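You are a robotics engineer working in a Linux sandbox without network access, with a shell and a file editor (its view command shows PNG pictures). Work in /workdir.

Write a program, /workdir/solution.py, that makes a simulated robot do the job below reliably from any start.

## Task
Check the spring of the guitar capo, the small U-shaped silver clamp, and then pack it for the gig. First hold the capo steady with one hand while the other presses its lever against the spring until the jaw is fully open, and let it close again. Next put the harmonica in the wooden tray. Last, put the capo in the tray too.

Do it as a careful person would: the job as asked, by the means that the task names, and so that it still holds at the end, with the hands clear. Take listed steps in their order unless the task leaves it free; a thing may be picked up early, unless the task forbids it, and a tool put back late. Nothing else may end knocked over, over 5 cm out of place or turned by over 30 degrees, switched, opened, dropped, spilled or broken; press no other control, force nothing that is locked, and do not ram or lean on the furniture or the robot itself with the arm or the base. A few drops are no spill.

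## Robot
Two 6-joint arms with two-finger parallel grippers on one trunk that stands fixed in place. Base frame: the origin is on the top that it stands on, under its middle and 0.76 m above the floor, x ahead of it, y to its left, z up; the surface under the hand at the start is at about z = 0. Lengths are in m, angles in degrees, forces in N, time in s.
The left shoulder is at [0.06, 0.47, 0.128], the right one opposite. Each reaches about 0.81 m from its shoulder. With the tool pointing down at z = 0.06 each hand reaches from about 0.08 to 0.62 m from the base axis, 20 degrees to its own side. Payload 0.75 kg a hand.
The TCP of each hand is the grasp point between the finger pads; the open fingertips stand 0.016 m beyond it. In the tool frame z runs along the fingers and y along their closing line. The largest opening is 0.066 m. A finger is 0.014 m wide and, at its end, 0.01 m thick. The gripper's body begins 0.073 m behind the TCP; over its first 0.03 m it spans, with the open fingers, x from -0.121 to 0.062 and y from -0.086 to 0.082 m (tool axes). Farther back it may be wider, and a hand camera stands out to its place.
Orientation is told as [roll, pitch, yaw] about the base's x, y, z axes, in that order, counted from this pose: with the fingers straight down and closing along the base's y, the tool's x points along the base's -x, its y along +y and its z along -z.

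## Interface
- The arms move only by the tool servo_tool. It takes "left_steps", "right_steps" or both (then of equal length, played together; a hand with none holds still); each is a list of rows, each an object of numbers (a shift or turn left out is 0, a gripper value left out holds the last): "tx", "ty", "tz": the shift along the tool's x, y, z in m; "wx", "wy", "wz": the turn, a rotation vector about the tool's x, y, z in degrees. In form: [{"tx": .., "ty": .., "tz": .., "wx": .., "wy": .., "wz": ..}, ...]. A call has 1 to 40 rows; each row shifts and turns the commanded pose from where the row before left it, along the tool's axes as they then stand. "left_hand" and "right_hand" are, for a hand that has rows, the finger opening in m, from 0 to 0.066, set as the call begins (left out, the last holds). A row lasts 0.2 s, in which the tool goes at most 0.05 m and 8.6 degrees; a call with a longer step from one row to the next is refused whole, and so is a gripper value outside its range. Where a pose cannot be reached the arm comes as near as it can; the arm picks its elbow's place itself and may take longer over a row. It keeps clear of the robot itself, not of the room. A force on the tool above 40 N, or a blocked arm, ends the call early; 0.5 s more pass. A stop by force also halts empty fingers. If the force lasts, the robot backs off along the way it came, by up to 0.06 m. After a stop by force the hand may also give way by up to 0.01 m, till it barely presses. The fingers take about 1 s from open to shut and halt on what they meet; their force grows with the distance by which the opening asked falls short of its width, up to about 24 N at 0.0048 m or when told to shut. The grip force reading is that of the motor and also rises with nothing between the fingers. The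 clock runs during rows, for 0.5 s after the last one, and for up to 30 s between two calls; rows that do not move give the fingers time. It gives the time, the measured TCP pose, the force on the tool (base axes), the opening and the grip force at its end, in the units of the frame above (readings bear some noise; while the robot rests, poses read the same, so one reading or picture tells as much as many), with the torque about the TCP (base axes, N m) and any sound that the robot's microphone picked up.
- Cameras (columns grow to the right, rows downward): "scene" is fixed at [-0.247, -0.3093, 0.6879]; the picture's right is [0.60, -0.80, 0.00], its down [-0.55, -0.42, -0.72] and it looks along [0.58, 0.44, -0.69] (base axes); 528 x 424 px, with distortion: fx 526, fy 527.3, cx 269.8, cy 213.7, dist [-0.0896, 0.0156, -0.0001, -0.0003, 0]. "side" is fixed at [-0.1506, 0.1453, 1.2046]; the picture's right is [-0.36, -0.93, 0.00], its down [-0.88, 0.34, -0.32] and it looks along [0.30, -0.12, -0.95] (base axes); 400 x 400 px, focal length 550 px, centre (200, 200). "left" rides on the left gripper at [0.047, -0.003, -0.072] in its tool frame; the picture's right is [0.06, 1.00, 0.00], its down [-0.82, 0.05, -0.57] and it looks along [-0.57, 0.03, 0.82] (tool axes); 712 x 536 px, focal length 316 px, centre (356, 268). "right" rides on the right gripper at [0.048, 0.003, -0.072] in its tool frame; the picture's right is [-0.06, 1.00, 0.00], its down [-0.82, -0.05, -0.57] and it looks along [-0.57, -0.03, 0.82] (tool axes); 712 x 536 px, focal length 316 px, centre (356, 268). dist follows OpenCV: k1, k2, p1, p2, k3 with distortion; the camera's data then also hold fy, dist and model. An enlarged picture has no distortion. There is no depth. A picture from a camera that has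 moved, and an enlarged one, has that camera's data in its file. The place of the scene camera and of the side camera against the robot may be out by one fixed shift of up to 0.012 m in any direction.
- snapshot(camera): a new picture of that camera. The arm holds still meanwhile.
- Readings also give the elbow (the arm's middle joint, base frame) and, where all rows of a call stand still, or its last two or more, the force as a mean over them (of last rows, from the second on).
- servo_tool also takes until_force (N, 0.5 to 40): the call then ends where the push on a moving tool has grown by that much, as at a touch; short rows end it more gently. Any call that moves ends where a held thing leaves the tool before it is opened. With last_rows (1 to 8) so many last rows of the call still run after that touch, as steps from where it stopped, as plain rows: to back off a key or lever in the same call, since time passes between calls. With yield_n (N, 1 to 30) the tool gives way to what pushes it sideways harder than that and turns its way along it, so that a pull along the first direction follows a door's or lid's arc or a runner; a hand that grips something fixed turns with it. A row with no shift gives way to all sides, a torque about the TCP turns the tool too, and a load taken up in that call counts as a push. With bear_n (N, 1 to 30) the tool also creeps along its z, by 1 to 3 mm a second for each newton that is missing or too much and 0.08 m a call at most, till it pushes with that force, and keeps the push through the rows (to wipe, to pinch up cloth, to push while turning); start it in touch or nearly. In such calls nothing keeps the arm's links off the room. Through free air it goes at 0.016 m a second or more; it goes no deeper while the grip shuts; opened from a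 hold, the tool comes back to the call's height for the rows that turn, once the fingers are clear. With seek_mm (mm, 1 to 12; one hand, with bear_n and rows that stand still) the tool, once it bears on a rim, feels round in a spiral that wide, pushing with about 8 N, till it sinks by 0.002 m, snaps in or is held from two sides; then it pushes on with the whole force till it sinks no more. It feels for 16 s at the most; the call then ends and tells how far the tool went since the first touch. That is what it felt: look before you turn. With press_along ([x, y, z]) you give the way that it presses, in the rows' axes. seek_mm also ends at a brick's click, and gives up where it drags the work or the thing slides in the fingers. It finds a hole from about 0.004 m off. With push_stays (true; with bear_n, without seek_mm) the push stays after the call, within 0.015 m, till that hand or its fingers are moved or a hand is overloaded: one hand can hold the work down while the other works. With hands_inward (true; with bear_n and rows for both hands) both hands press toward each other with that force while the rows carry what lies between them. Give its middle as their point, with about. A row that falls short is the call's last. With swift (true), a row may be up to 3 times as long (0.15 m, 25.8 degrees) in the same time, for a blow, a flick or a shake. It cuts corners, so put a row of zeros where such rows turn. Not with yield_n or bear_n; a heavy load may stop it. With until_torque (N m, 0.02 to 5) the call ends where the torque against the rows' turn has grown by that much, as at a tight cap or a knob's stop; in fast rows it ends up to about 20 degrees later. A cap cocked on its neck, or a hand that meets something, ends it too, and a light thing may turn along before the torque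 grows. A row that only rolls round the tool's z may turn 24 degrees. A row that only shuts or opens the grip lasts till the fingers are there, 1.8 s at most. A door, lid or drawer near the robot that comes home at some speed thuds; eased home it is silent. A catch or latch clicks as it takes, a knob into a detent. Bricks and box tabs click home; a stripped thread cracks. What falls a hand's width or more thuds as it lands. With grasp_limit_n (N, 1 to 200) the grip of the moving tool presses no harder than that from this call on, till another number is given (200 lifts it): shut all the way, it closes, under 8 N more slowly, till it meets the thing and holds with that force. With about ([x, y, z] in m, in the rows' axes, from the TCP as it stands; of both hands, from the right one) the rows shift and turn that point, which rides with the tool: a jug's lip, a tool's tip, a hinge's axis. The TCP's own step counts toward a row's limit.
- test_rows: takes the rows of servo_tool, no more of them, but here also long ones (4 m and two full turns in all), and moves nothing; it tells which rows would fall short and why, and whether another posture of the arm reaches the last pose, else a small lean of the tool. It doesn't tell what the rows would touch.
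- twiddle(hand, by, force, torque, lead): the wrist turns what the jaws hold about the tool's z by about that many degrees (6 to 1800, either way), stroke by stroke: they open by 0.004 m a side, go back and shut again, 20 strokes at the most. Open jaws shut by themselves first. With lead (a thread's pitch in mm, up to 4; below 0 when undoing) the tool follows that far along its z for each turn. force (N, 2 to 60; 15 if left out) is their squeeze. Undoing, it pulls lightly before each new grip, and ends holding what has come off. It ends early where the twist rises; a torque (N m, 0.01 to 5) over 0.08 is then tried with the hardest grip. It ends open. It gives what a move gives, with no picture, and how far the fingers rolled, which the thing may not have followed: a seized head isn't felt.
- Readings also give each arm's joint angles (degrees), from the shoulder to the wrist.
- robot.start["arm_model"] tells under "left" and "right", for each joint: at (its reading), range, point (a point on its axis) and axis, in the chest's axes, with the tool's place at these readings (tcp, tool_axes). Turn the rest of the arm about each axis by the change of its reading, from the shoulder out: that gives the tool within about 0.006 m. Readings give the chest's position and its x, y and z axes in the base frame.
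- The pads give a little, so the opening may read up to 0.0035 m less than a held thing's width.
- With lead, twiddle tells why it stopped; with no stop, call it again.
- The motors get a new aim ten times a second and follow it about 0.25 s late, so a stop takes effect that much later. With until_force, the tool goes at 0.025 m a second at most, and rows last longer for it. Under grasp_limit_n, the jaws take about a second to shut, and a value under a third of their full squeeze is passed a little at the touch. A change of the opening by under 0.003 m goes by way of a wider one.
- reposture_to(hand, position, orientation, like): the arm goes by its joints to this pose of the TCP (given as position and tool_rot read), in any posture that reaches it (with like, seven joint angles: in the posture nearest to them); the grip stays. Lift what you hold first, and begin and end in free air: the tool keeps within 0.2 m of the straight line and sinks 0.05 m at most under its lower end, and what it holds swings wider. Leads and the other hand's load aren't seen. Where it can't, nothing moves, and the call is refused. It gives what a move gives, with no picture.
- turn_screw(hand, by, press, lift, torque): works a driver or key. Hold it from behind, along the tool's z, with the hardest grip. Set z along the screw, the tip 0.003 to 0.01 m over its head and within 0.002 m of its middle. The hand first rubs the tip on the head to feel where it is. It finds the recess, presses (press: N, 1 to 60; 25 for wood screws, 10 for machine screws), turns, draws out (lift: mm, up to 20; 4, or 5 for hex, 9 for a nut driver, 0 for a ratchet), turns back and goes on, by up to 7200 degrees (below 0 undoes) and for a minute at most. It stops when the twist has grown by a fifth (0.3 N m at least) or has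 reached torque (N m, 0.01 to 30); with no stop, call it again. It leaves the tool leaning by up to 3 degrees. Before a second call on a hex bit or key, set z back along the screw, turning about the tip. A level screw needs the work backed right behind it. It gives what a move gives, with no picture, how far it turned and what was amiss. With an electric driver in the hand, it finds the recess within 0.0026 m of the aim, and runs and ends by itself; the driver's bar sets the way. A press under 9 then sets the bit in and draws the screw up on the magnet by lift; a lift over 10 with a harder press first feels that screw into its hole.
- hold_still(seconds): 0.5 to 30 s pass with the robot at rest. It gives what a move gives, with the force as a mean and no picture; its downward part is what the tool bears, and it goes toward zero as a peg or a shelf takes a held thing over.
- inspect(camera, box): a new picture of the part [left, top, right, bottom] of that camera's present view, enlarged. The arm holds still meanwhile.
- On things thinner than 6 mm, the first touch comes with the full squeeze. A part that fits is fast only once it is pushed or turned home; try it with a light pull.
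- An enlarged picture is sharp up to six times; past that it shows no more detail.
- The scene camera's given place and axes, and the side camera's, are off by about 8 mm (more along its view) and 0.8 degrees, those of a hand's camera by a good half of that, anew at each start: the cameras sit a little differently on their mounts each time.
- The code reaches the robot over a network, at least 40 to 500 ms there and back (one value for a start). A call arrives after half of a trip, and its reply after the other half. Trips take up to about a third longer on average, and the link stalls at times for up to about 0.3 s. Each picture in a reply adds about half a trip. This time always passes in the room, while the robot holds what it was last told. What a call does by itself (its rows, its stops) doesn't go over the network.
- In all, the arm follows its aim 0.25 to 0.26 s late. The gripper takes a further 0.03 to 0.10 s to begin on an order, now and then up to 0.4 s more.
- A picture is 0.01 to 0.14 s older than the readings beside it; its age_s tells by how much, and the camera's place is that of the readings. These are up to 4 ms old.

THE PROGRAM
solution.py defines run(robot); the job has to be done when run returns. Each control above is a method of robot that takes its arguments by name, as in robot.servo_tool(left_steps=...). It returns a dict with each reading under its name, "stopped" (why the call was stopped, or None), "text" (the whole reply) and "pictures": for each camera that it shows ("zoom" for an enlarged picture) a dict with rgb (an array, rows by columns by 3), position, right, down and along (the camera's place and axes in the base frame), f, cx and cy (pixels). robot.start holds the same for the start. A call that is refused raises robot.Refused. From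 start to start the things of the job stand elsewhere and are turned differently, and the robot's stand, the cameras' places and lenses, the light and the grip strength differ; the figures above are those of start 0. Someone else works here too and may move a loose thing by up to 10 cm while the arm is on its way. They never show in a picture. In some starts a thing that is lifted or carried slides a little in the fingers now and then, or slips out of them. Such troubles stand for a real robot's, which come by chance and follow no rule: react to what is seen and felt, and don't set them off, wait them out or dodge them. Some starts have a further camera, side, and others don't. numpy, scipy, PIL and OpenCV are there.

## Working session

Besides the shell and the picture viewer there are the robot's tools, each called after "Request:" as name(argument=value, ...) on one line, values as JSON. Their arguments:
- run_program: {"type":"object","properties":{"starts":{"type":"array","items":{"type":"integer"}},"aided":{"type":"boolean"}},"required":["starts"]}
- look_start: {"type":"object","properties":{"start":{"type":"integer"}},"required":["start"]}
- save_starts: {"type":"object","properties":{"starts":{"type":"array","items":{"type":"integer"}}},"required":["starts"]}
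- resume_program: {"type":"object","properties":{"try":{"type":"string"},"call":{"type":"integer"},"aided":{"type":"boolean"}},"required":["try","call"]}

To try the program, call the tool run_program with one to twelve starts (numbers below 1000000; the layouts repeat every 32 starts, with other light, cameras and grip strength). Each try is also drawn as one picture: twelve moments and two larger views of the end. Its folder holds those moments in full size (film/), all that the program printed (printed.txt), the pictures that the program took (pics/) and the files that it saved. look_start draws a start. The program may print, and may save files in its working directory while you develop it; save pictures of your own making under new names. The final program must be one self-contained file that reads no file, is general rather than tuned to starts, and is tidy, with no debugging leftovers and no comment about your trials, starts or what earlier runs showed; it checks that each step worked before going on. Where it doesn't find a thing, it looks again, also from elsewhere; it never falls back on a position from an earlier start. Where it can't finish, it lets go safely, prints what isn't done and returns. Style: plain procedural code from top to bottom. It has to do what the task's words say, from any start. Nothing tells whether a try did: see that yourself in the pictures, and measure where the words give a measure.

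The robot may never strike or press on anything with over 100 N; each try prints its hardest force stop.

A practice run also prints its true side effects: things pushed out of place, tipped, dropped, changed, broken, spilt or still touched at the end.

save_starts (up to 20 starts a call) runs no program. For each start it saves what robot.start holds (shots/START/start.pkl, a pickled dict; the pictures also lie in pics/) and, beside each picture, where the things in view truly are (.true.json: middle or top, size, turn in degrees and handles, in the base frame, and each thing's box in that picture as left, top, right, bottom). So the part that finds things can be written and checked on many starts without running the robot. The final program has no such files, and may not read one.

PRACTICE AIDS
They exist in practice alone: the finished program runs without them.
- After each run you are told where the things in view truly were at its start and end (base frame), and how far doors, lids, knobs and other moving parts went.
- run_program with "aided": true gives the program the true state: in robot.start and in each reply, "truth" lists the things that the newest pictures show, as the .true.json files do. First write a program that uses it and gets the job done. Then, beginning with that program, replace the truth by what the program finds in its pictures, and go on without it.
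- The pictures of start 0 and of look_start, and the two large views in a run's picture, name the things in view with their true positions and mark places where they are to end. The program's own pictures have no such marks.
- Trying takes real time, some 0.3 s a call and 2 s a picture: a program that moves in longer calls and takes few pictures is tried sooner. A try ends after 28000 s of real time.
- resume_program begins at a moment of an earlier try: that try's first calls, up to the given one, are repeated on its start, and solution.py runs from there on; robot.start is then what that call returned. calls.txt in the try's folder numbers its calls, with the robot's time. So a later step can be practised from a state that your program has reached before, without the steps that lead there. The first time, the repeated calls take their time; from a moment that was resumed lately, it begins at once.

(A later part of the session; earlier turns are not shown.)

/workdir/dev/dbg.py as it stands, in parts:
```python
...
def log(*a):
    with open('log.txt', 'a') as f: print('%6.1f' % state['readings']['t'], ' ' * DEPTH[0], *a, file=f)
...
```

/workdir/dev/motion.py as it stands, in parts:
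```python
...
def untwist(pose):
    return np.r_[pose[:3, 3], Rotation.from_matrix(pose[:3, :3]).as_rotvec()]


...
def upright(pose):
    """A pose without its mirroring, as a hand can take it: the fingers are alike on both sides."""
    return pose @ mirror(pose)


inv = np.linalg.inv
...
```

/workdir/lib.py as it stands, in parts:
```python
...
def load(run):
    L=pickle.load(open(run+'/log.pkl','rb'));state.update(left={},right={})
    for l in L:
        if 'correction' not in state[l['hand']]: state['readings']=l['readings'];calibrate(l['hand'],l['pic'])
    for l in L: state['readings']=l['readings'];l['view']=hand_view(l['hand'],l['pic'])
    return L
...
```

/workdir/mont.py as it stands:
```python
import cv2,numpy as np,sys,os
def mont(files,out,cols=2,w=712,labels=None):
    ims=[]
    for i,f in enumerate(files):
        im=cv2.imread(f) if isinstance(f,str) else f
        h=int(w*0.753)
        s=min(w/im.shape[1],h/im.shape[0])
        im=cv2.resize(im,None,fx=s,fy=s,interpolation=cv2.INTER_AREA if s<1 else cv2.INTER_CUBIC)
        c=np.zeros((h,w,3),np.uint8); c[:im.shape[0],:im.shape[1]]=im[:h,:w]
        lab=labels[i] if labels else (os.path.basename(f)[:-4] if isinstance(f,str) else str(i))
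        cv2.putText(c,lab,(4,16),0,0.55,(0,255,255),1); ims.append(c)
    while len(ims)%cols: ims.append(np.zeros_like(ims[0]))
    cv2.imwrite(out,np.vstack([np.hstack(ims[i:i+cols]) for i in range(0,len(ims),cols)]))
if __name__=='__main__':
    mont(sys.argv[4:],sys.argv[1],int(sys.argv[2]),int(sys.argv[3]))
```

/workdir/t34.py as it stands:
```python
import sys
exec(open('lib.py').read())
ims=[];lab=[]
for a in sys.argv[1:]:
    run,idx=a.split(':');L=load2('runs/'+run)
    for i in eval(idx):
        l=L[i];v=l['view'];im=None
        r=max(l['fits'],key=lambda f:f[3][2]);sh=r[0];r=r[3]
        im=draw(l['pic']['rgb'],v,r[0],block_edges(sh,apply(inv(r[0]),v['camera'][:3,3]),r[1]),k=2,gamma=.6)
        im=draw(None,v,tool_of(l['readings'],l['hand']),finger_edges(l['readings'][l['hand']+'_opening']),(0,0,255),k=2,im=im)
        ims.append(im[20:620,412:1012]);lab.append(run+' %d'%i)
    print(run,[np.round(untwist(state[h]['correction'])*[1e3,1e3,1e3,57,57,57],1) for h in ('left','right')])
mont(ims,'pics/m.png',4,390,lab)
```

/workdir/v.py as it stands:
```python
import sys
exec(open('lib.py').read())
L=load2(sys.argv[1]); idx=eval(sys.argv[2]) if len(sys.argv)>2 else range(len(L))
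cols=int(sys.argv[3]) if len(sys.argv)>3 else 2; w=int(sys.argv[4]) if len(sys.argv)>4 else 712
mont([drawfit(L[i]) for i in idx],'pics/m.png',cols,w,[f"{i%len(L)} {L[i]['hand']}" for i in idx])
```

Request:
run_program(starts=[12,20,16,21], aided=true)

```text
start 12: the program ran to its end; ended at 193 s after 79 calls; force stops 0; side effects: capo is still touched; picture: runs/034_start12/film.png
truly, at the start (base frame, m): guitar capo middle [0.418, -0.18, 0.006], turned -119.0 degrees; capo jaw middle [0.405, -0.173, 0.006], turned to -0.0 degrees (shut 0.0, open 25.0); harmonica middle [0.096, 0.249, 0.011], turned -54.0 degrees; wooden tray top [0.17, 0.03, 0.006], turned 0.0 degrees; patch lead middle [0.258, -0.225, 0.011]; patch lead plug middle [0.199, -0.181, 0.018], turned -90.0 degrees; drive gain knob middle [0.166, -0.148, 0.043], turned to 135.0 degrees (shut 0.0, open 270.0); drive tone knob middle [0.166, -0.182, 0.043], turned to 135.0 degrees (shut 0.0, open 270.0); aa battery middle [0.3, 0.0, 0.007], turned 0.0 degrees; patch lead plug middle [0.199, -0.269, 0.018], turned -90.0 degrees; echo time knob middle [0.166, -0.268, 0.043], turned to 135.0 degrees (shut 0.0, open 270.0); drive pedal middle [0.13, -0.165, 0.018], turned -90.0 degrees; echo mix knob middle [0.166, -0.302, 0.043], turned to 135.0 degrees (shut 0.0, open 270.0); power strip switch middle [0.502, 0.365, 0.04], turned to 12.0 degrees (shut -12.0, open 12.0); wooden tray middle [0.17, 0.03, 0.023], turned 0.0 degrees; echo pedal middle [0.13, -0.285, 0.018], turned -90.0 degrees
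truly, at the end (base frame, m): guitar capo middle [0.384, -0.046, 0.131], turned -59.0 degrees; capo jaw middle [0.369, -0.046, 0.13], turned to -0.0 degrees (shut 0.0, open 25.0); harmonica middle [0.096, 0.249, 0.011], turned -54.0 degrees; wooden tray top [0.17, 0.03, 0.006], turned 0.0 degrees; aa battery middle [0.3, 0.0, 0.007], turned 0.0 degrees; patch lead middle [0.258, -0.225, 0.011]; patch lead plug middle [0.199, -0.181, 0.018], turned -90.0 degrees; drive gain knob middle [0.166, -0.148, 0.043], turned to 135.0 degrees (shut 0.0, open 270.0); wooden tray middle [0.17, 0.03, 0.023], turned 0.0 degrees; drive tone knob middle [0.166, -0.182, 0.043], turned to 135.0 degrees (shut 0.0, open 270.0); power strip switch middle [0.502, 0.365, 0.04], turned to 12.0 degrees (shut -12.0, open 12.0); patch lead plug middle [0.199, -0.269, 0.018], turned -90.0 degrees; drive pedal middle [0.13, -0.165, 0.018], turned -90.0 degrees; echo time knob middle [0.166, -0.268, 0.043], turned to 135.0 degrees (shut 0.0, open 270.0); echo mix knob middle [0.166, -0.302, 0.043], turned to 135.0 degrees (shut 0.0, open 270.0); echo pedal middle [0.13, -0.285, 0.018], turned -90.0 degrees
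truly, parts that move: capo jaw turns from 0 (shut) to 25 (open) degrees: -0 at the start, -0 to -0 on the way, -0 at the end; drive gain knob turns from 0 (shut) to 270 (open) degrees: 135 at the start, 135 to 135 on the way, 135 at the end; drive tone knob turns from 0 (shut) to 270 (open) degrees: 135 at the start, 135 to 135 on the way, 135 at the end; echo time knob turns from 0 (shut) to 270 (open) degrees: 135 at the start, 135 to 135 on the way, 135 at the end; echo mix knob turns from 0 (shut) to 270 (open) degrees: 135 at the start, 135 to 135 on the way, 135 at the end; power strip switch turns from -12 (shut) to 12 (open) degrees: 12 at the start, 12 to 12 on the way, 12 at the end; echo pedal footswitch slides from 0 (shut) to 2 (open) mm: -0 at the start, -0 to -0 on the way, -0 at the end
Not done: check the capo's spring; put the harmonica in the tray; put the capo in the tray

start 20: the program ran to its end; ended at 185 s after 87 calls; force stops 0; side effects: capo is still touched; picture: runs/034_start20/film.png
truly, at the start (base frame, m): guitar capo middle [0.388, -0.054, 0.006], turned 63.0 degrees; capo jaw middle [0.4, -0.061, 0.006], turned to -0.0 degrees (shut 0.0, open 25.0); harmonica middle [0.288, 0.238, 0.011], turned -130.0 degrees; wooden tray top [0.17, 0.03, 0.006], turned 0.0 degrees; aa battery middle [0.3, 0.0, 0.007], turned 0.0 degrees; drive gain knob middle [0.166, -0.148, 0.043], turned to 135.0 degrees (shut 0.0, open 270.0); patch lead plug middle [0.199, -0.181, 0.018], turned -90.0 degrees; patch lead middle [0.258, -0.225, 0.011]; drive tone knob middle [0.166, -0.182, 0.043], turned to 135.0 degrees (shut 0.0, open 270.0); wooden tray middle [0.17, 0.03, 0.023], turned 0.0 degrees; power strip switch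 middle [0.502, 0.365, 0.04], turned to 12.0 degrees (shut -12.0, open 12.0); drive pedal middle [0.13, -0.165, 0.018], turned -90.0 degrees; patch lead plug middle [0.199, -0.269, 0.018], turned -90.0 degrees; drive pedal footswitch middle [0.094, -0.165, 0.046], slid to -0.0 (shut 0.0, open 0.002); echo time knob middle [0.166, -0.268, 0.043], turned to 135.0 degrees (shut 0.0, open 270.0); echo mix knob middle [0.166, -0.302, 0.043], turned to 135.0 degrees (shut 0.0, open 270.0)
truly, at the end (base frame, m): guitar capo middle [0.389, -0.046, 0.134], turned -69.0 degrees; capo jaw middle [0.375, -0.046, 0.134], turned to -0.0 degrees (shut 0.0, open 25.0); harmonica middle [0.288, 0.238, 0.011], turned -130.0 degrees; wooden tray top [0.17, 0.03, 0.006], turned 0.0 degrees; aa battery middle [0.3, 0.0, 0.007], turned 0.0 degrees; patch lead middle [0.258, -0.225, 0.011]; patch lead plug middle [0.199, -0.181, 0.018], turned -90.0 degrees; drive gain knob middle [0.166, -0.148, 0.043], turned to 135.0 degrees (shut 0.0, open 270.0); wooden tray middle [0.17, 0.03, 0.023], turned 0.0 degrees; drive tone knob middle [0.166, -0.182, 0.043], turned to 135.0 degrees (shut 0.0, open 270.0); power strip switch middle [0.502, 0.365, 0.04], turned to 12.0 degrees (shut -12.0, open 12.0); patch lead plug middle [0.199, -0.269, 0.018], turned -90.0 degrees; drive pedal middle [0.13, -0.165, 0.018], turned -90.0 degrees; echo time knob middle [0.166, -0.268, 0.043], turned to 135.0 degrees (shut 0.0, open 270.0); drive pedal footswitch middle [0.094, -0.165, 0.046], slid to -0.0 (shut 0.0, open 0.002); echo mix knob middle [0.166, -0.302, 0.043], turned to 135.0 degrees (shut 0.0, open 270.0)
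truly, parts that move: capo jaw turns from 0 (shut) to 25 (open) degrees: -0 at the start, -0 to -0 on the way, -0 at the end; drive gain knob turns from 0 (shut) to 270 (open) degrees: 135 at the start, 135 to 135 on the way, 135 at the end; drive tone knob turns from 0 (shut) to 270 (open) degrees: 135 at the start, 135 to 135 on the way, 135 at the end; power strip switch turns from -12 (shut) to 12 (open) degrees: 12 at the start, 12 to 12 on the way, 12 at the end; drive pedal footswitch slides from 0 (shut) to 2 (open) mm: -0 at the start, -0 to -0 on the way, -0 at the end; echo time knob turns from 0 (shut) to 270 (open) degrees: 135 at the start, 135 to 135 on the way, 135 at the end; echo mix knob turns from 0 (shut) to 270 (open) degrees: 135 at the start, 135 to 135 on the way, 135 at the end; echo pedal footswitch slides from 0 (shut) to 2 (open) mm: -0 at the start, -0 to -0 on the way, -0 at the end
Not done: check the capo's spring; put the harmonica in the tray; put the capo in the tray

start 16: the program ran to its end; ended at 194 s after 91 calls; force stops 0; side effects: capo is still touched; picture: runs/034_start16/film.png
truly, at the start (base frame, m): guitar capo middle [0.358, 0.004, 0.006], turned -12.0 degrees; capo jaw middle [0.355, -0.01, 0.006], turned to -0.0 degrees (shut 0.0, open 25.0); harmonica middle [0.168, 0.273, 0.011], turned 73.0 degrees; wooden tray top [0.17, 0.08, 0.006], turned 0.0 degrees; aa battery middle [0.3, 0.05, 0.007], turned 0.0 degrees; drive gain knob middle [0.166, -0.098, 0.043], turned to 135.0 degrees (shut 0.0, open 270.0); patch lead plug middle [0.199, -0.131, 0.018], turned -90.0 degrees; patch lead middle [0.258, -0.175, 0.011]; drive tone knob middle [0.166, -0.132, 0.043], turned to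 135.0 degrees (shut 0.0, open 270.0); wooden tray middle [0.17, 0.08, 0.023], turned 0.0 degrees; power strip switch middle [0.502, 0.415, 0.04], turned to 12.0 degrees (shut -12.0, open 12.0); drive pedal middle [0.13, -0.115, 0.018], turned -90.0 degrees; patch lead plug middle [0.199, -0.219, 0.018], turned -90.0 degrees; drive pedal footswitch middle [0.094, -0.115, 0.046], slid to -0.0 (shut 0.0, open 0.002); echo time knob middle [0.166, -0.218, 0.043], turned to 135.0 degrees (shut 0.0, open 270.0); echo mix knob middle [0.166, -0.252, 0.043], turned to 135.0 degrees (shut 0.0, open 270.0)
truly, at the end (base frame, m): guitar capo middle [0.398, -0.051, 0.15], turned -132.0 degrees; capo jaw middle [0.384, -0.05, 0.152], turned to -0.0 degrees (shut 0.0, open 25.0); harmonica middle [0.168, 0.273, 0.011], turned 73.0 degrees; wooden tray top [0.17, 0.08, 0.006], turned 0.0 degrees; aa battery middle [0.3, 0.05, 0.007], turned 0.0 degrees; patch lead middle [0.258, -0.175, 0.011]; patch lead plug middle [0.199, -0.131, 0.018], turned -90.0 degrees; drive gain knob middle [0.166, -0.098, 0.043], turned to 135.0 degrees (shut 0.0, open 270.0); drive tone knob middle [0.166, -0.132, 0.043], turned to 135.0 degrees (shut 0.0, open 270.0); wooden tray middle [0.17, 0.08, 0.023], turned 0.0 degrees; patch lead plug middle [0.199, -0.219, 0.018], turned -90.0 degrees; echo time knob middle [0.166, -0.218, 0.043], turned to 135.0 degrees (shut 0.0, open 270.0); drive pedal middle [0.13, -0.115, 0.018], turned -90.0 degrees; echo mix knob middle [0.166, -0.252, 0.043], turned to 135.0 degrees (shut 0.0, open 270.0); power strip switch middle [0.502, 0.415, 0.04], turned to 12.0 degrees (shut -12.0, open 12.0); drive pedal footswitch middle [0.094, -0.115, 0.046], slid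 to -0.0 (shut 0.0, open 0.002)
truly, parts that move: capo jaw turns from 0 (shut) to 25 (open) degrees: -0 at the start, -0 to -0 on the way, -0 at the end; drive gain knob turns from 0 (shut) to 270 (open) degrees: 135 at the start, 135 to 135 on the way, 135 at the end; drive tone knob turns from 0 (shut) to 270 (open) degrees: 135 at the start, 135 to 135 on the way, 135 at the end; power strip switch turns from -12 (shut) to 12 (open) degrees: 12 at the start, 12 to 12 on the way, 12 at the end; drive pedal footswitch slides from 0 (shut) to 2 (open) mm: -0 at the start, -0 to -0 on the way, -0 at the end; echo time knob turns from 0 (shut) to 270 (open) degrees: 135 at the start, 135 to 135 on the way, 135 at the end; echo mix knob turns from 0 (shut) to 270 (open) degrees: 135 at the start, 135 to 135 on the way, 135 at the end; echo pedal footswitch slides from 0 (shut) to 2 (open) mm: -0 at the start, -0 to -0 on the way, -0 at the end
Not done: check the capo's spring; put the harmonica in the tray; put the capo in the tray

start 21: the program crashed; ended at 84 s after 25 calls; force stops 0; side effects: capo is still touched; picture: runs/034_start21/film.png
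truly, at the start (base frame, m): guitar capo middle [0.427, -0.24, 0.006], turned -14.0 degrees; capo jaw middle [0.423, -0.254, 0.006], turned to -0.0 degrees (shut 0.0, open 25.0); harmonica middle [0.174, 0.23, 0.011], turned 53.0 degrees; wooden tray top [0.22, 0.03, 0.006], turned 0.0 degrees; aa battery middle [0.35, 0.0, 0.007], turned 0.0 degrees; wooden tray middle [0.22, 0.03, 0.023], turned 0.0 degrees; drive tone knob middle [0.216, -0.182, 0.043], turned to 135.0 degrees (shut 0.0, open 270.0); drive gain knob middle [0.216, -0.148, 0.043], turned to 135.0 degrees (shut 0.0, open 270.0); patch lead plug middle [0.249, -0.181, 0.018], turned -90.0 degrees; echo time knob middle [0.216, -0.268, 0.043], turned to 135.0 degrees (shut 0.0, open 270.0); patch lead middle [0.308, -0.225, 0.011]; echo mix knob middle [0.216, -0.302, 0.043], turned to 135.0 degrees (shut 0.0, open 270.0); patch lead plug middle [0.249, -0.269, 0.018], turned -90.0 degrees; drive pedal footswitch middle [0.144, -0.165, 0.046], slid to -0.0 (shut 0.0, open 0.002); drive pedal middle [0.18, -0.165, 0.018], turned -90.0 degrees; echo pedal footswitch middle [0.144, -0.285, 0.046], slid to -0.0 (shut 0.0, open 0.002)
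truly, at the end (base frame, m): guitar capo middle [0.405, -0.052, 0.147], turned -99.0 degrees; capo jaw middle [0.391, -0.051, 0.148], turned to -0.0 degrees (shut 0.0, open 25.0); harmonica middle [0.174, 0.23, 0.011], turned 53.0 degrees; wooden tray top [0.22, 0.03, 0.006], turned 0.0 degrees; aa battery middle [0.35, 0.0, 0.007], turned 0.0 degrees; wooden tray middle [0.22, 0.03, 0.023], turned 0.0 degrees; patch lead middle [0.308, -0.225, 0.011]; patch lead plug middle [0.249, -0.181, 0.018], turned -90.0 degrees; drive gain knob middle [0.216, -0.148, 0.043], turned to 135.0 degrees (shut 0.0, open 270.0); drive tone knob middle [0.216, -0.182, 0.043], turned to 135.0 degrees (shut 0.0, open 270.0); drive pedal middle [0.18, -0.165, 0.018], turned -90.0 degrees; patch lead plug middle [0.249, -0.269, 0.018], turned -90.0 degrees; echo time knob middle [0.216, -0.268, 0.043], turned to 135.0 degrees (shut 0.0, open 270.0); drive pedal footswitch middle [0.144, -0.165, 0.046], slid to -0.0 (shut 0.0, open 0.002); echo mix knob middle [0.216, -0.302, 0.043], turned to 135.0 degrees (shut 0.0, open 270.0); echo pedal middle [0.18, -0.285, 0.018], turned -90.0 degrees
truly, parts that move: capo jaw turns from 0 (shut) to 25 (open) degrees: -0 at the start, -0 to -0 on the way, -0 at the end; drive tone knob turns from 0 (shut) to 270 (open) degrees: 135 at the start, 135 to 135 on the way, 135 at the end; drive gain knob turns from 0 (shut) to 270 (open) degrees: 135 at the start, 135 to 135 on the way, 135 at the end; echo time knob turns from 0 (shut) to 270 (open) degrees: 135 at the start, 135 to 135 on the way, 135 at the end; echo mix knob turns from 0 (shut) to 270 (open) degrees: 135 at the start, 135 to 135 on the way, 135 at the end; drive pedal footswitch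 slides from 0 (shut) to 2 (open) mm: -0 at the start, -0 to -0 on the way, -0 at the end; echo pedal footswitch slides from 0 (shut) to 2 (open) mm: -0 at the start, -0 to -0 on the way, -0 at the end; power strip switch turns from -12 (shut) to 12 (open) degrees: 12 at the start, 12 to 12 on the way, 12 at the end
Traceback (most recent call last):
  File "solution.py", line 1070, in run
    try: _run(robot)
         ~~~~^^^^^^^
  File "solution.py", line 980, in run
    while steps and steps[0][1]():
                    ~~~~~~~~~~~^^
  File "solution.py", line 1090, in check_spring
    move("left", goal(0.018))
                 ~~~~^^^^^^^
  File "solution.py", line 1087, in <lambda>
    goal = lambda back: upright(now() @ frame([0, side / 1e3, 0]) @ aim) @ frame([0, 0, -back])
                                ~~~^^
  File "solution.py", line 1086, in <lambda>
    now = lambda: shifted(capo, tool('right')[:3, 3] - holder)
                  ~~~~~~~^^^^^^^^^^^^^^^^^^^^^^^^^^^^^^^^^^^^^
  File "solution.py", line 43, in shifted
    return frame(shift) @ pose
           ~~~~~~~~~~~~~^~~~~~
ValueError: matmul: Input operand 1 does not have enough dimensions (has 0, gufunc core with signature (n?,k),(k,m?)->(n?,m?) requires 1)
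```

```bash
cd /workdir; for s in 12 20 16; do echo $s; grep -h "ENTRY" runs/034_start$s/log.txt | cut -c1-170; done; grep -A14 "> face_capo" runs/034_start21/log.txt | cut -c1-170 | sed 's/  */ /g'
```

```text
12
 122.0  ENTRY 0 (-21.6 1.1 -5.9) (-21.4 1.1 -5.8) [0 -0 -0] -> (-16.9 1.1 -1.4) (-17.4 0.4 -1.5) no -11.4
 130.0  ENTRY -1 (-23.6 0.3 -5.3) (-24.8 0.0 -6.6) [0 -2 0] -> (-20.9 1.3 1.3) (-21.9 0.8 -0.0) no -11.1
 139.6  ENTRY 1 (-21.8 1.9 -6.2) (-22.8 2.0 -7.3) [1 -1 -0] -> (-19.4 3.5 0.1) (-19.4 2.8 -0.8) no -11.4
 150.6  ENTRY -2 (-21.7 -1.0 -6.9) (-21.9 -1.3 -7.9) [-0 -1 -0] -> (-15.3 -1.6 9.5) (-15.9 -1.5 9.1) IN -1.2
 160.2  ENTRY 2 (-22.5 2.9 -5.6) (-22.3 3.5 -5.9) [-0 -0 -0] -> (-18.5 4.0 -1.2) (-18.7 3.5 -0.5) no -12.0
 168.1  ENTRY -3 (-23.7 -2.2 -6.2) (-24.1 -2.1 -6.2) [1 -1 -0] -> (-17.0 -2.3 2.9) (-16.9 -3.3 1.8) no -7.7
 175.7  ENTRY 3 (-21.6 3.1 -6.8) (-21.9 3.0 -7.5) [-0 -0 -0] -> (-19.7 4.7 0.3) (-20.2 4.0 -0.4) no -11.4
 186.3  ENTRY 0 (-22.7 0.2 -6.3) (-23.2 0.5 -6.3) [0 -0 -0] -> (-13.8 0.2 9.5) (-13.8 -0.5 8.9) IN -0.4
20
 101.1  ENTRY 0 (-21.9 1.3 -6.8) (-21.1 1.5 -4.3) [-0 1 -0] -> (-20.4 1.8 4.2) (-21.4 1.7 3.7) no -8.4
 107.6  ENTRY -1 (-21.8 -0.5 -6.2) (-22.4 -0.2 -6.5) [-1 -2 0] -> (-20.6 0.9 4.3) (-21.0 0.7 3.8) no -8.3
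 122.8  ENTRY 1 (-22.4 2.4 -6.6) (-22.9 2.0 -7.7) [-1 -1 -0] -> (-21.9 2.0 4.4) (-22.4 1.6 3.5) no -8.9
 137.7  ENTRY -2 (-24.1 -0.5 -5.9) (-23.8 -0.6 -6.9) [-1 -2 -0] -> (-15.9 -1.2 10.4) (-16.6 -1.3 9.9) IN -0.7
 150.7  ENTRY 2 (-22.6 2.9 -5.7) (-22.6 3.1 -6.1) [1 1 2] -> (-19.8 5.0 3.4) (-20.1 4.3 3.8) no -8.8
 160.3  ENTRY -3 (-22.9 -2.0 -6.1) (-23.1 -1.8 -6.5) [0 -2 -1] -> (-18.2 -2.9 7.6) (-18.8 -3.0 6.9) IN -4.3
 170.4  ENTRY 3 (-22.5 3.8 -5.9) (-23.0 3.1 -6.8) [0 -0 1] -> (-14.8 3.9 1.8) (-14.0 3.8 0.9) no -7.6
 178.7  ENTRY 0 (-24.0 1.2 -6.2) (-24.4 1.2 -6.5) [1 -0 1] -> (-21.8 0.2 5.5) (-21.4 0.0 6.2) no -8.0
16
 104.5  ENTRY 0 (-21.1 1.2 -5.2) (-21.2 1.1 -5.8) [1 0 1] -> (-19.4 0.6 1.3) (-20.4 0.9 1.6) no -10.3
 127.2  ENTRY -1 (-23.8 -0.2 -4.6) (-24.2 -0.3 -5.1) [-0 -0 1] -> (-17.8 -1.7 11.3) (-17.5 -1.4 12.2) IN -0.9
 135.4  ENTRY 1 (-21.4 2.3 -6.3) (-19.4 1.1 -6.5) [-0 -0 -0] -> (-17.0 1.0 1.9) (-16.9 0.9 2.3) no -8.6
 144.9  ENTRY -2 (-22.6 -1.4 -7.3) (-23.2 -1.1 -7.9) [0 -1 0] -> (-19.0 -2.9 4.7) (-19.1 -2.7 4.7) no -7.2
 156.4  ENTRY 2 (-21.9 3.2 -5.6) (-21.3 3.1 -6.2) [0 -0 -0] -> (-19.6 2.9 1.8) (-19.5 2.7 1.9) no -10.0
 167.3  ENTRY -3 (-23.1 -2.2 -5.3) (-23.5 -2.4 -4.7) [0 -1 1] -> (-12.5 -2.1 9.3) (-12.6 -1.8 8.9) IN 0.0
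 178.8  ENTRY 3 (-22.7 4.2 -5.8) (-21.4 3.6 -6.6) [-1 0 -0] -> (-19.0 3.3 2.6) (-19.2 3.4 2.4) no -9.0
 188.1  ENTRY 0 (-22.2 1.0 -7.0) (-22.4 0.8 -6.9) [0 -1 -0] -> (-17.7 -0.9 3.7) (-18.9 -0.3 2.9) no -7.3
 70.1 > face_capo (-24.9 0.7 -2.7 | 0.0 30.0 0.0)
 77.0 fingers left 0.0660 0.0661 0.0
 77.0 move left [360 170 200] err [-0.1 0.2 -5.8] 0.9 F [-10 10 -6] open 0.0661 R [-0.2 -1.7 0. ]
 83.3 move left [399 33 169] err [ 0.8 0. -0.8] 0.3 F [ 8 -4 -5] open 0.0661 R [-0.4 -1.7 0.2]
 83.3 FIT 7 capo (417.5 -33.4 156.4 | -1.7 69.2 -93.7) jaw -0.0 m 0.70 s 1.00 TRUE [0.405, -0.052, 0.147] -99.0 -0.0
 83.3 < face_capo None
 83.3 END real 124 s cal 0.9625834280372838 0.98974236301516
```

```bash
cd /workdir; cat > t41.py <<'E'
exec(open('lib.py').read())
for d in sorted(glob.glob('runs/03[234]_*')+glob.glob('runs/02[78]_*')):
    L=pickle.load(open(d+'/log.pkl','rb'))
    seq=[]
    for i,l in enumerate(L):
        if l['hand']=='left' and l['fits'] and l['fits'][0][0]['name']=='capo' and len(l['fits'][0][1])==30:
            sh,g,sp,r=l['fits'][0]
            cam=np.c_[l['pic']['right'],l['pic']['down'],l['pic']['along']]
            guess=g[12]
            e=untwist(inv(upright(guess))@upright(r[0]))
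            print(d[5:],i,'cam',np.round(cam.T@(r[0][:3,3]-guess[:3,3])*1e3),'rot',np.round(np.degrees(e[3:])),'m %.2f'%r[2])
E
python t41.py; python v.py runs/034_start21 "[7]" 1 712
```

```text
027_start10 7 cam [-15. -16.  -8.] rot [-2. -0. -0.] m 0.98
027_start14 8 cam [-15.  -5.   8.] rot [ 1. -0. -4.] m 0.98
027_start2 9 cam [-7. -2. 10.] rot [ 2. -2. -1.] m 0.96
027_start8 8 cam [9. 4. 1.] rot [-1.  1.  2.] m 0.95
028_start10 7 cam [-13. -13.  -5.] rot [-1. -1.  0.] m 0.99
028_start14 8 cam [-13.  -6.   7.] rot [ 2. -1. -4.] m 0.98
028_start14 16 cam [-13.  -5.   6.] rot [ 2. -0. -4.] m 0.98
028_start14 22 cam [-13.  -6.   6.] rot [ 1.  0. -3.] m 0.98
028_start14 30 cam [-14.  -8.   6.] rot [ 1. -1. -3.] m 1.00
028_start14 36 cam [-13.  -7.   6.] rot [ 2. -1. -3.] m 0.99
028_start14 44 cam [-14.  -7.   5.] rot [ 1.  0. -3.] m 0.99
028_start2 9 cam [-7. -3. 10.] rot [ 1. -2. -2.] m 0.97
028_start2 20 cam [-12.  -3.   7.] rot [ 0.  1. -3.] m 0.96
028_start2 26 cam [-11.  -4.   8.] rot [-1.  1. -3.] m 0.94
028_start2 34 cam [-12.  -4.   8.] rot [-1.  1. -3.] m 0.93
028_start2 40 cam [-10.  -4.   8.] rot [ 0. -0. -2.] m 0.96
028_start8 8 cam [9. 3. 1.] rot [-1.  1.  3.] m 0.96
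032_start10 6 cam [-13. -13.  -6.] rot [-2.  0.  0.] m 0.99
032_start10 15 cam [-12. -14.  -5.] rot [-1.  1.  0.] m 0.97
032_start10 24 cam [-11. -10.  -6.] rot [-2.  1.  0.] m 0.99
032_start14 9 cam [-13.  -6.   6.] rot [ 1.  0. -4.] m 0.98
032_start14 18 cam [-14.  -8.   6.] rot [ 0.  1. -3.] m 0.98
032_start14 27 cam [-13.  -7.   5.] rot [ 1.  0. -3.] m 0.99
033_start10 7 cam [-12. -14.  -5.] rot [-1. -1.  0.] m 0.99
033_start12 10 cam [-20. -11.  -4.] rot [-0.  0.  3.] m 0.98
033_start14 8 cam [-14.  -6.   5.] rot [ 1. -0. -4.] m 0.98
033_start15 7 cam [ -9. -10.  -8.] rot [-2. -0.  1.] m 0.95
033_start16 8 cam [3. 3. 7.] rot [-1.  2. -8.] m 0.99
033_start19 7 cam [18.  9.  8.] rot [-1.  2. -1.] m 0.98
033_start20 8 cam [-5. -9. -2.] rot [-1. -1.  4.] m 0.99
033_start21 11 cam [28. 19.  5.] rot [-1. -0. -2.] m 0.97
034_start12 6 cam [-19.  -9.  -4.] rot [0. 0. 4.] m 0.98
034_start16 6 cam [4. 5. 5.] rot [-1.  1. -8.] m 0.99
034_start20 6 cam [-5. -8. -3.] rot [-1. -1.  3.] m 0.99
034_start21 7 cam [20. 22.  3.] rot [ 0. -0. -1.] m 0.70
```

View /workdir/pics/m.png

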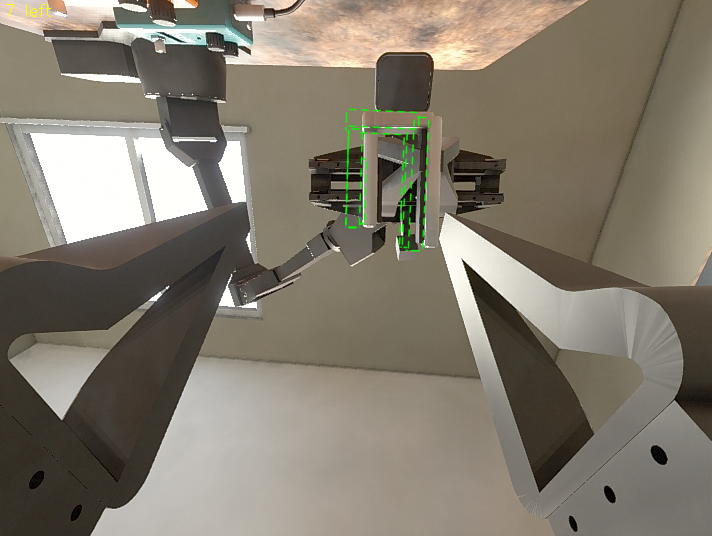

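```bash
cd /workdir; grep -h -A1 "> jaw_angle" runs/033_start16/log.txt runs/033_start14/log.txt runs/033_start12/log.txt | grep FIT | sed 's/  */ /g'; python t34.py "033_start16:[12,13,14,15]" "033_start14:[12,13,14]" "033_start12:[14]"
```

```text
 142.8 FIT 12 capo (400.6 -41.8 141.2 | -3.4 72.3 -94.3) jaw 18.8 m 0.90 s 0.52 TRUE [0.402, -0.052, 0.145] -142.0 25.0
 151.1 FIT 13 capo (399.7 -42.1 138.0 | -0.9 71.4 -91.8) jaw 21.0 m 0.89 s 0.50 TRUE [0.401, -0.051, 0.145] -141.0 25.0
 159.2 FIT 14 capo (399.5 -40.0 139.1 | 0.5 73.2 -90.2) jaw 25.6 m 0.91 s 0.52 TRUE [0.4, -0.051, 0.145] -141.0 25.0
 175.7 FIT 15 capo (397.2 -37.1 138.8 | 3.2 74.5 -87.9) jaw 3.9 m 0.95 s 0.49 TRUE [0.398, -0.048, 0.147] -135.0 -0.0
 135.4 FIT 12 capo (395.2 -41.1 143.1 | -7.1 69.5 -95.8) jaw 22.8 m 0.98 s 0.50 TRUE [0.394, -0.047, 0.138] -104.0 25.0
 143.7 FIT 13 capo (394.8 -40.2 143.1 | -6.8 68.5 -95.4) jaw 23.5 m 0.99 s 0.50 TRUE [0.393, -0.047, 0.139] -104.0 25.0
 161.6 FIT 14 capo (393.0 -37.2 144.5 | -1.4 65.7 -90.7) jaw 1.2 m 0.98 s 0.52 TRUE [0.392, -0.045, 0.141] -98.0 -0.0
 251.1 FIT 14 capo (399.5 -39.2 129.6 | -5.6 63.9 -96.0) jaw 28.1 m 0.99 s 0.53 TRUE [0.387, -0.045, 0.123] -78.0 25.0
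 280.6 FIT 15 capo (396.7 -35.9 130.1 | -0.3 62.5 -90.4) jaw 1.6 m 0.98 s 0.51 TRUE [0.385, -0.042, 0.124] -73.0 -0.0
033_start16 [array([ 4.8,  3.6,  1.4, -0.2,  0.4,  0. ]), array([-4. , -6.6, -2.4, -0.3, -0.3,  0.9])]
033_start14 [array([-4.6, -2.4,  6.2, -0.2, -0. ,  0. ]), array([ 6. , -0.2,  3.6, -0.4, -0.2,  0.1])]
033_start12 [array([ 1.7,  5. ,  0.3, -0.2,  0.1,  0.3]), array([-3.1, -2.7, -6.1, -0.1, -0.1, -0.3])]
```

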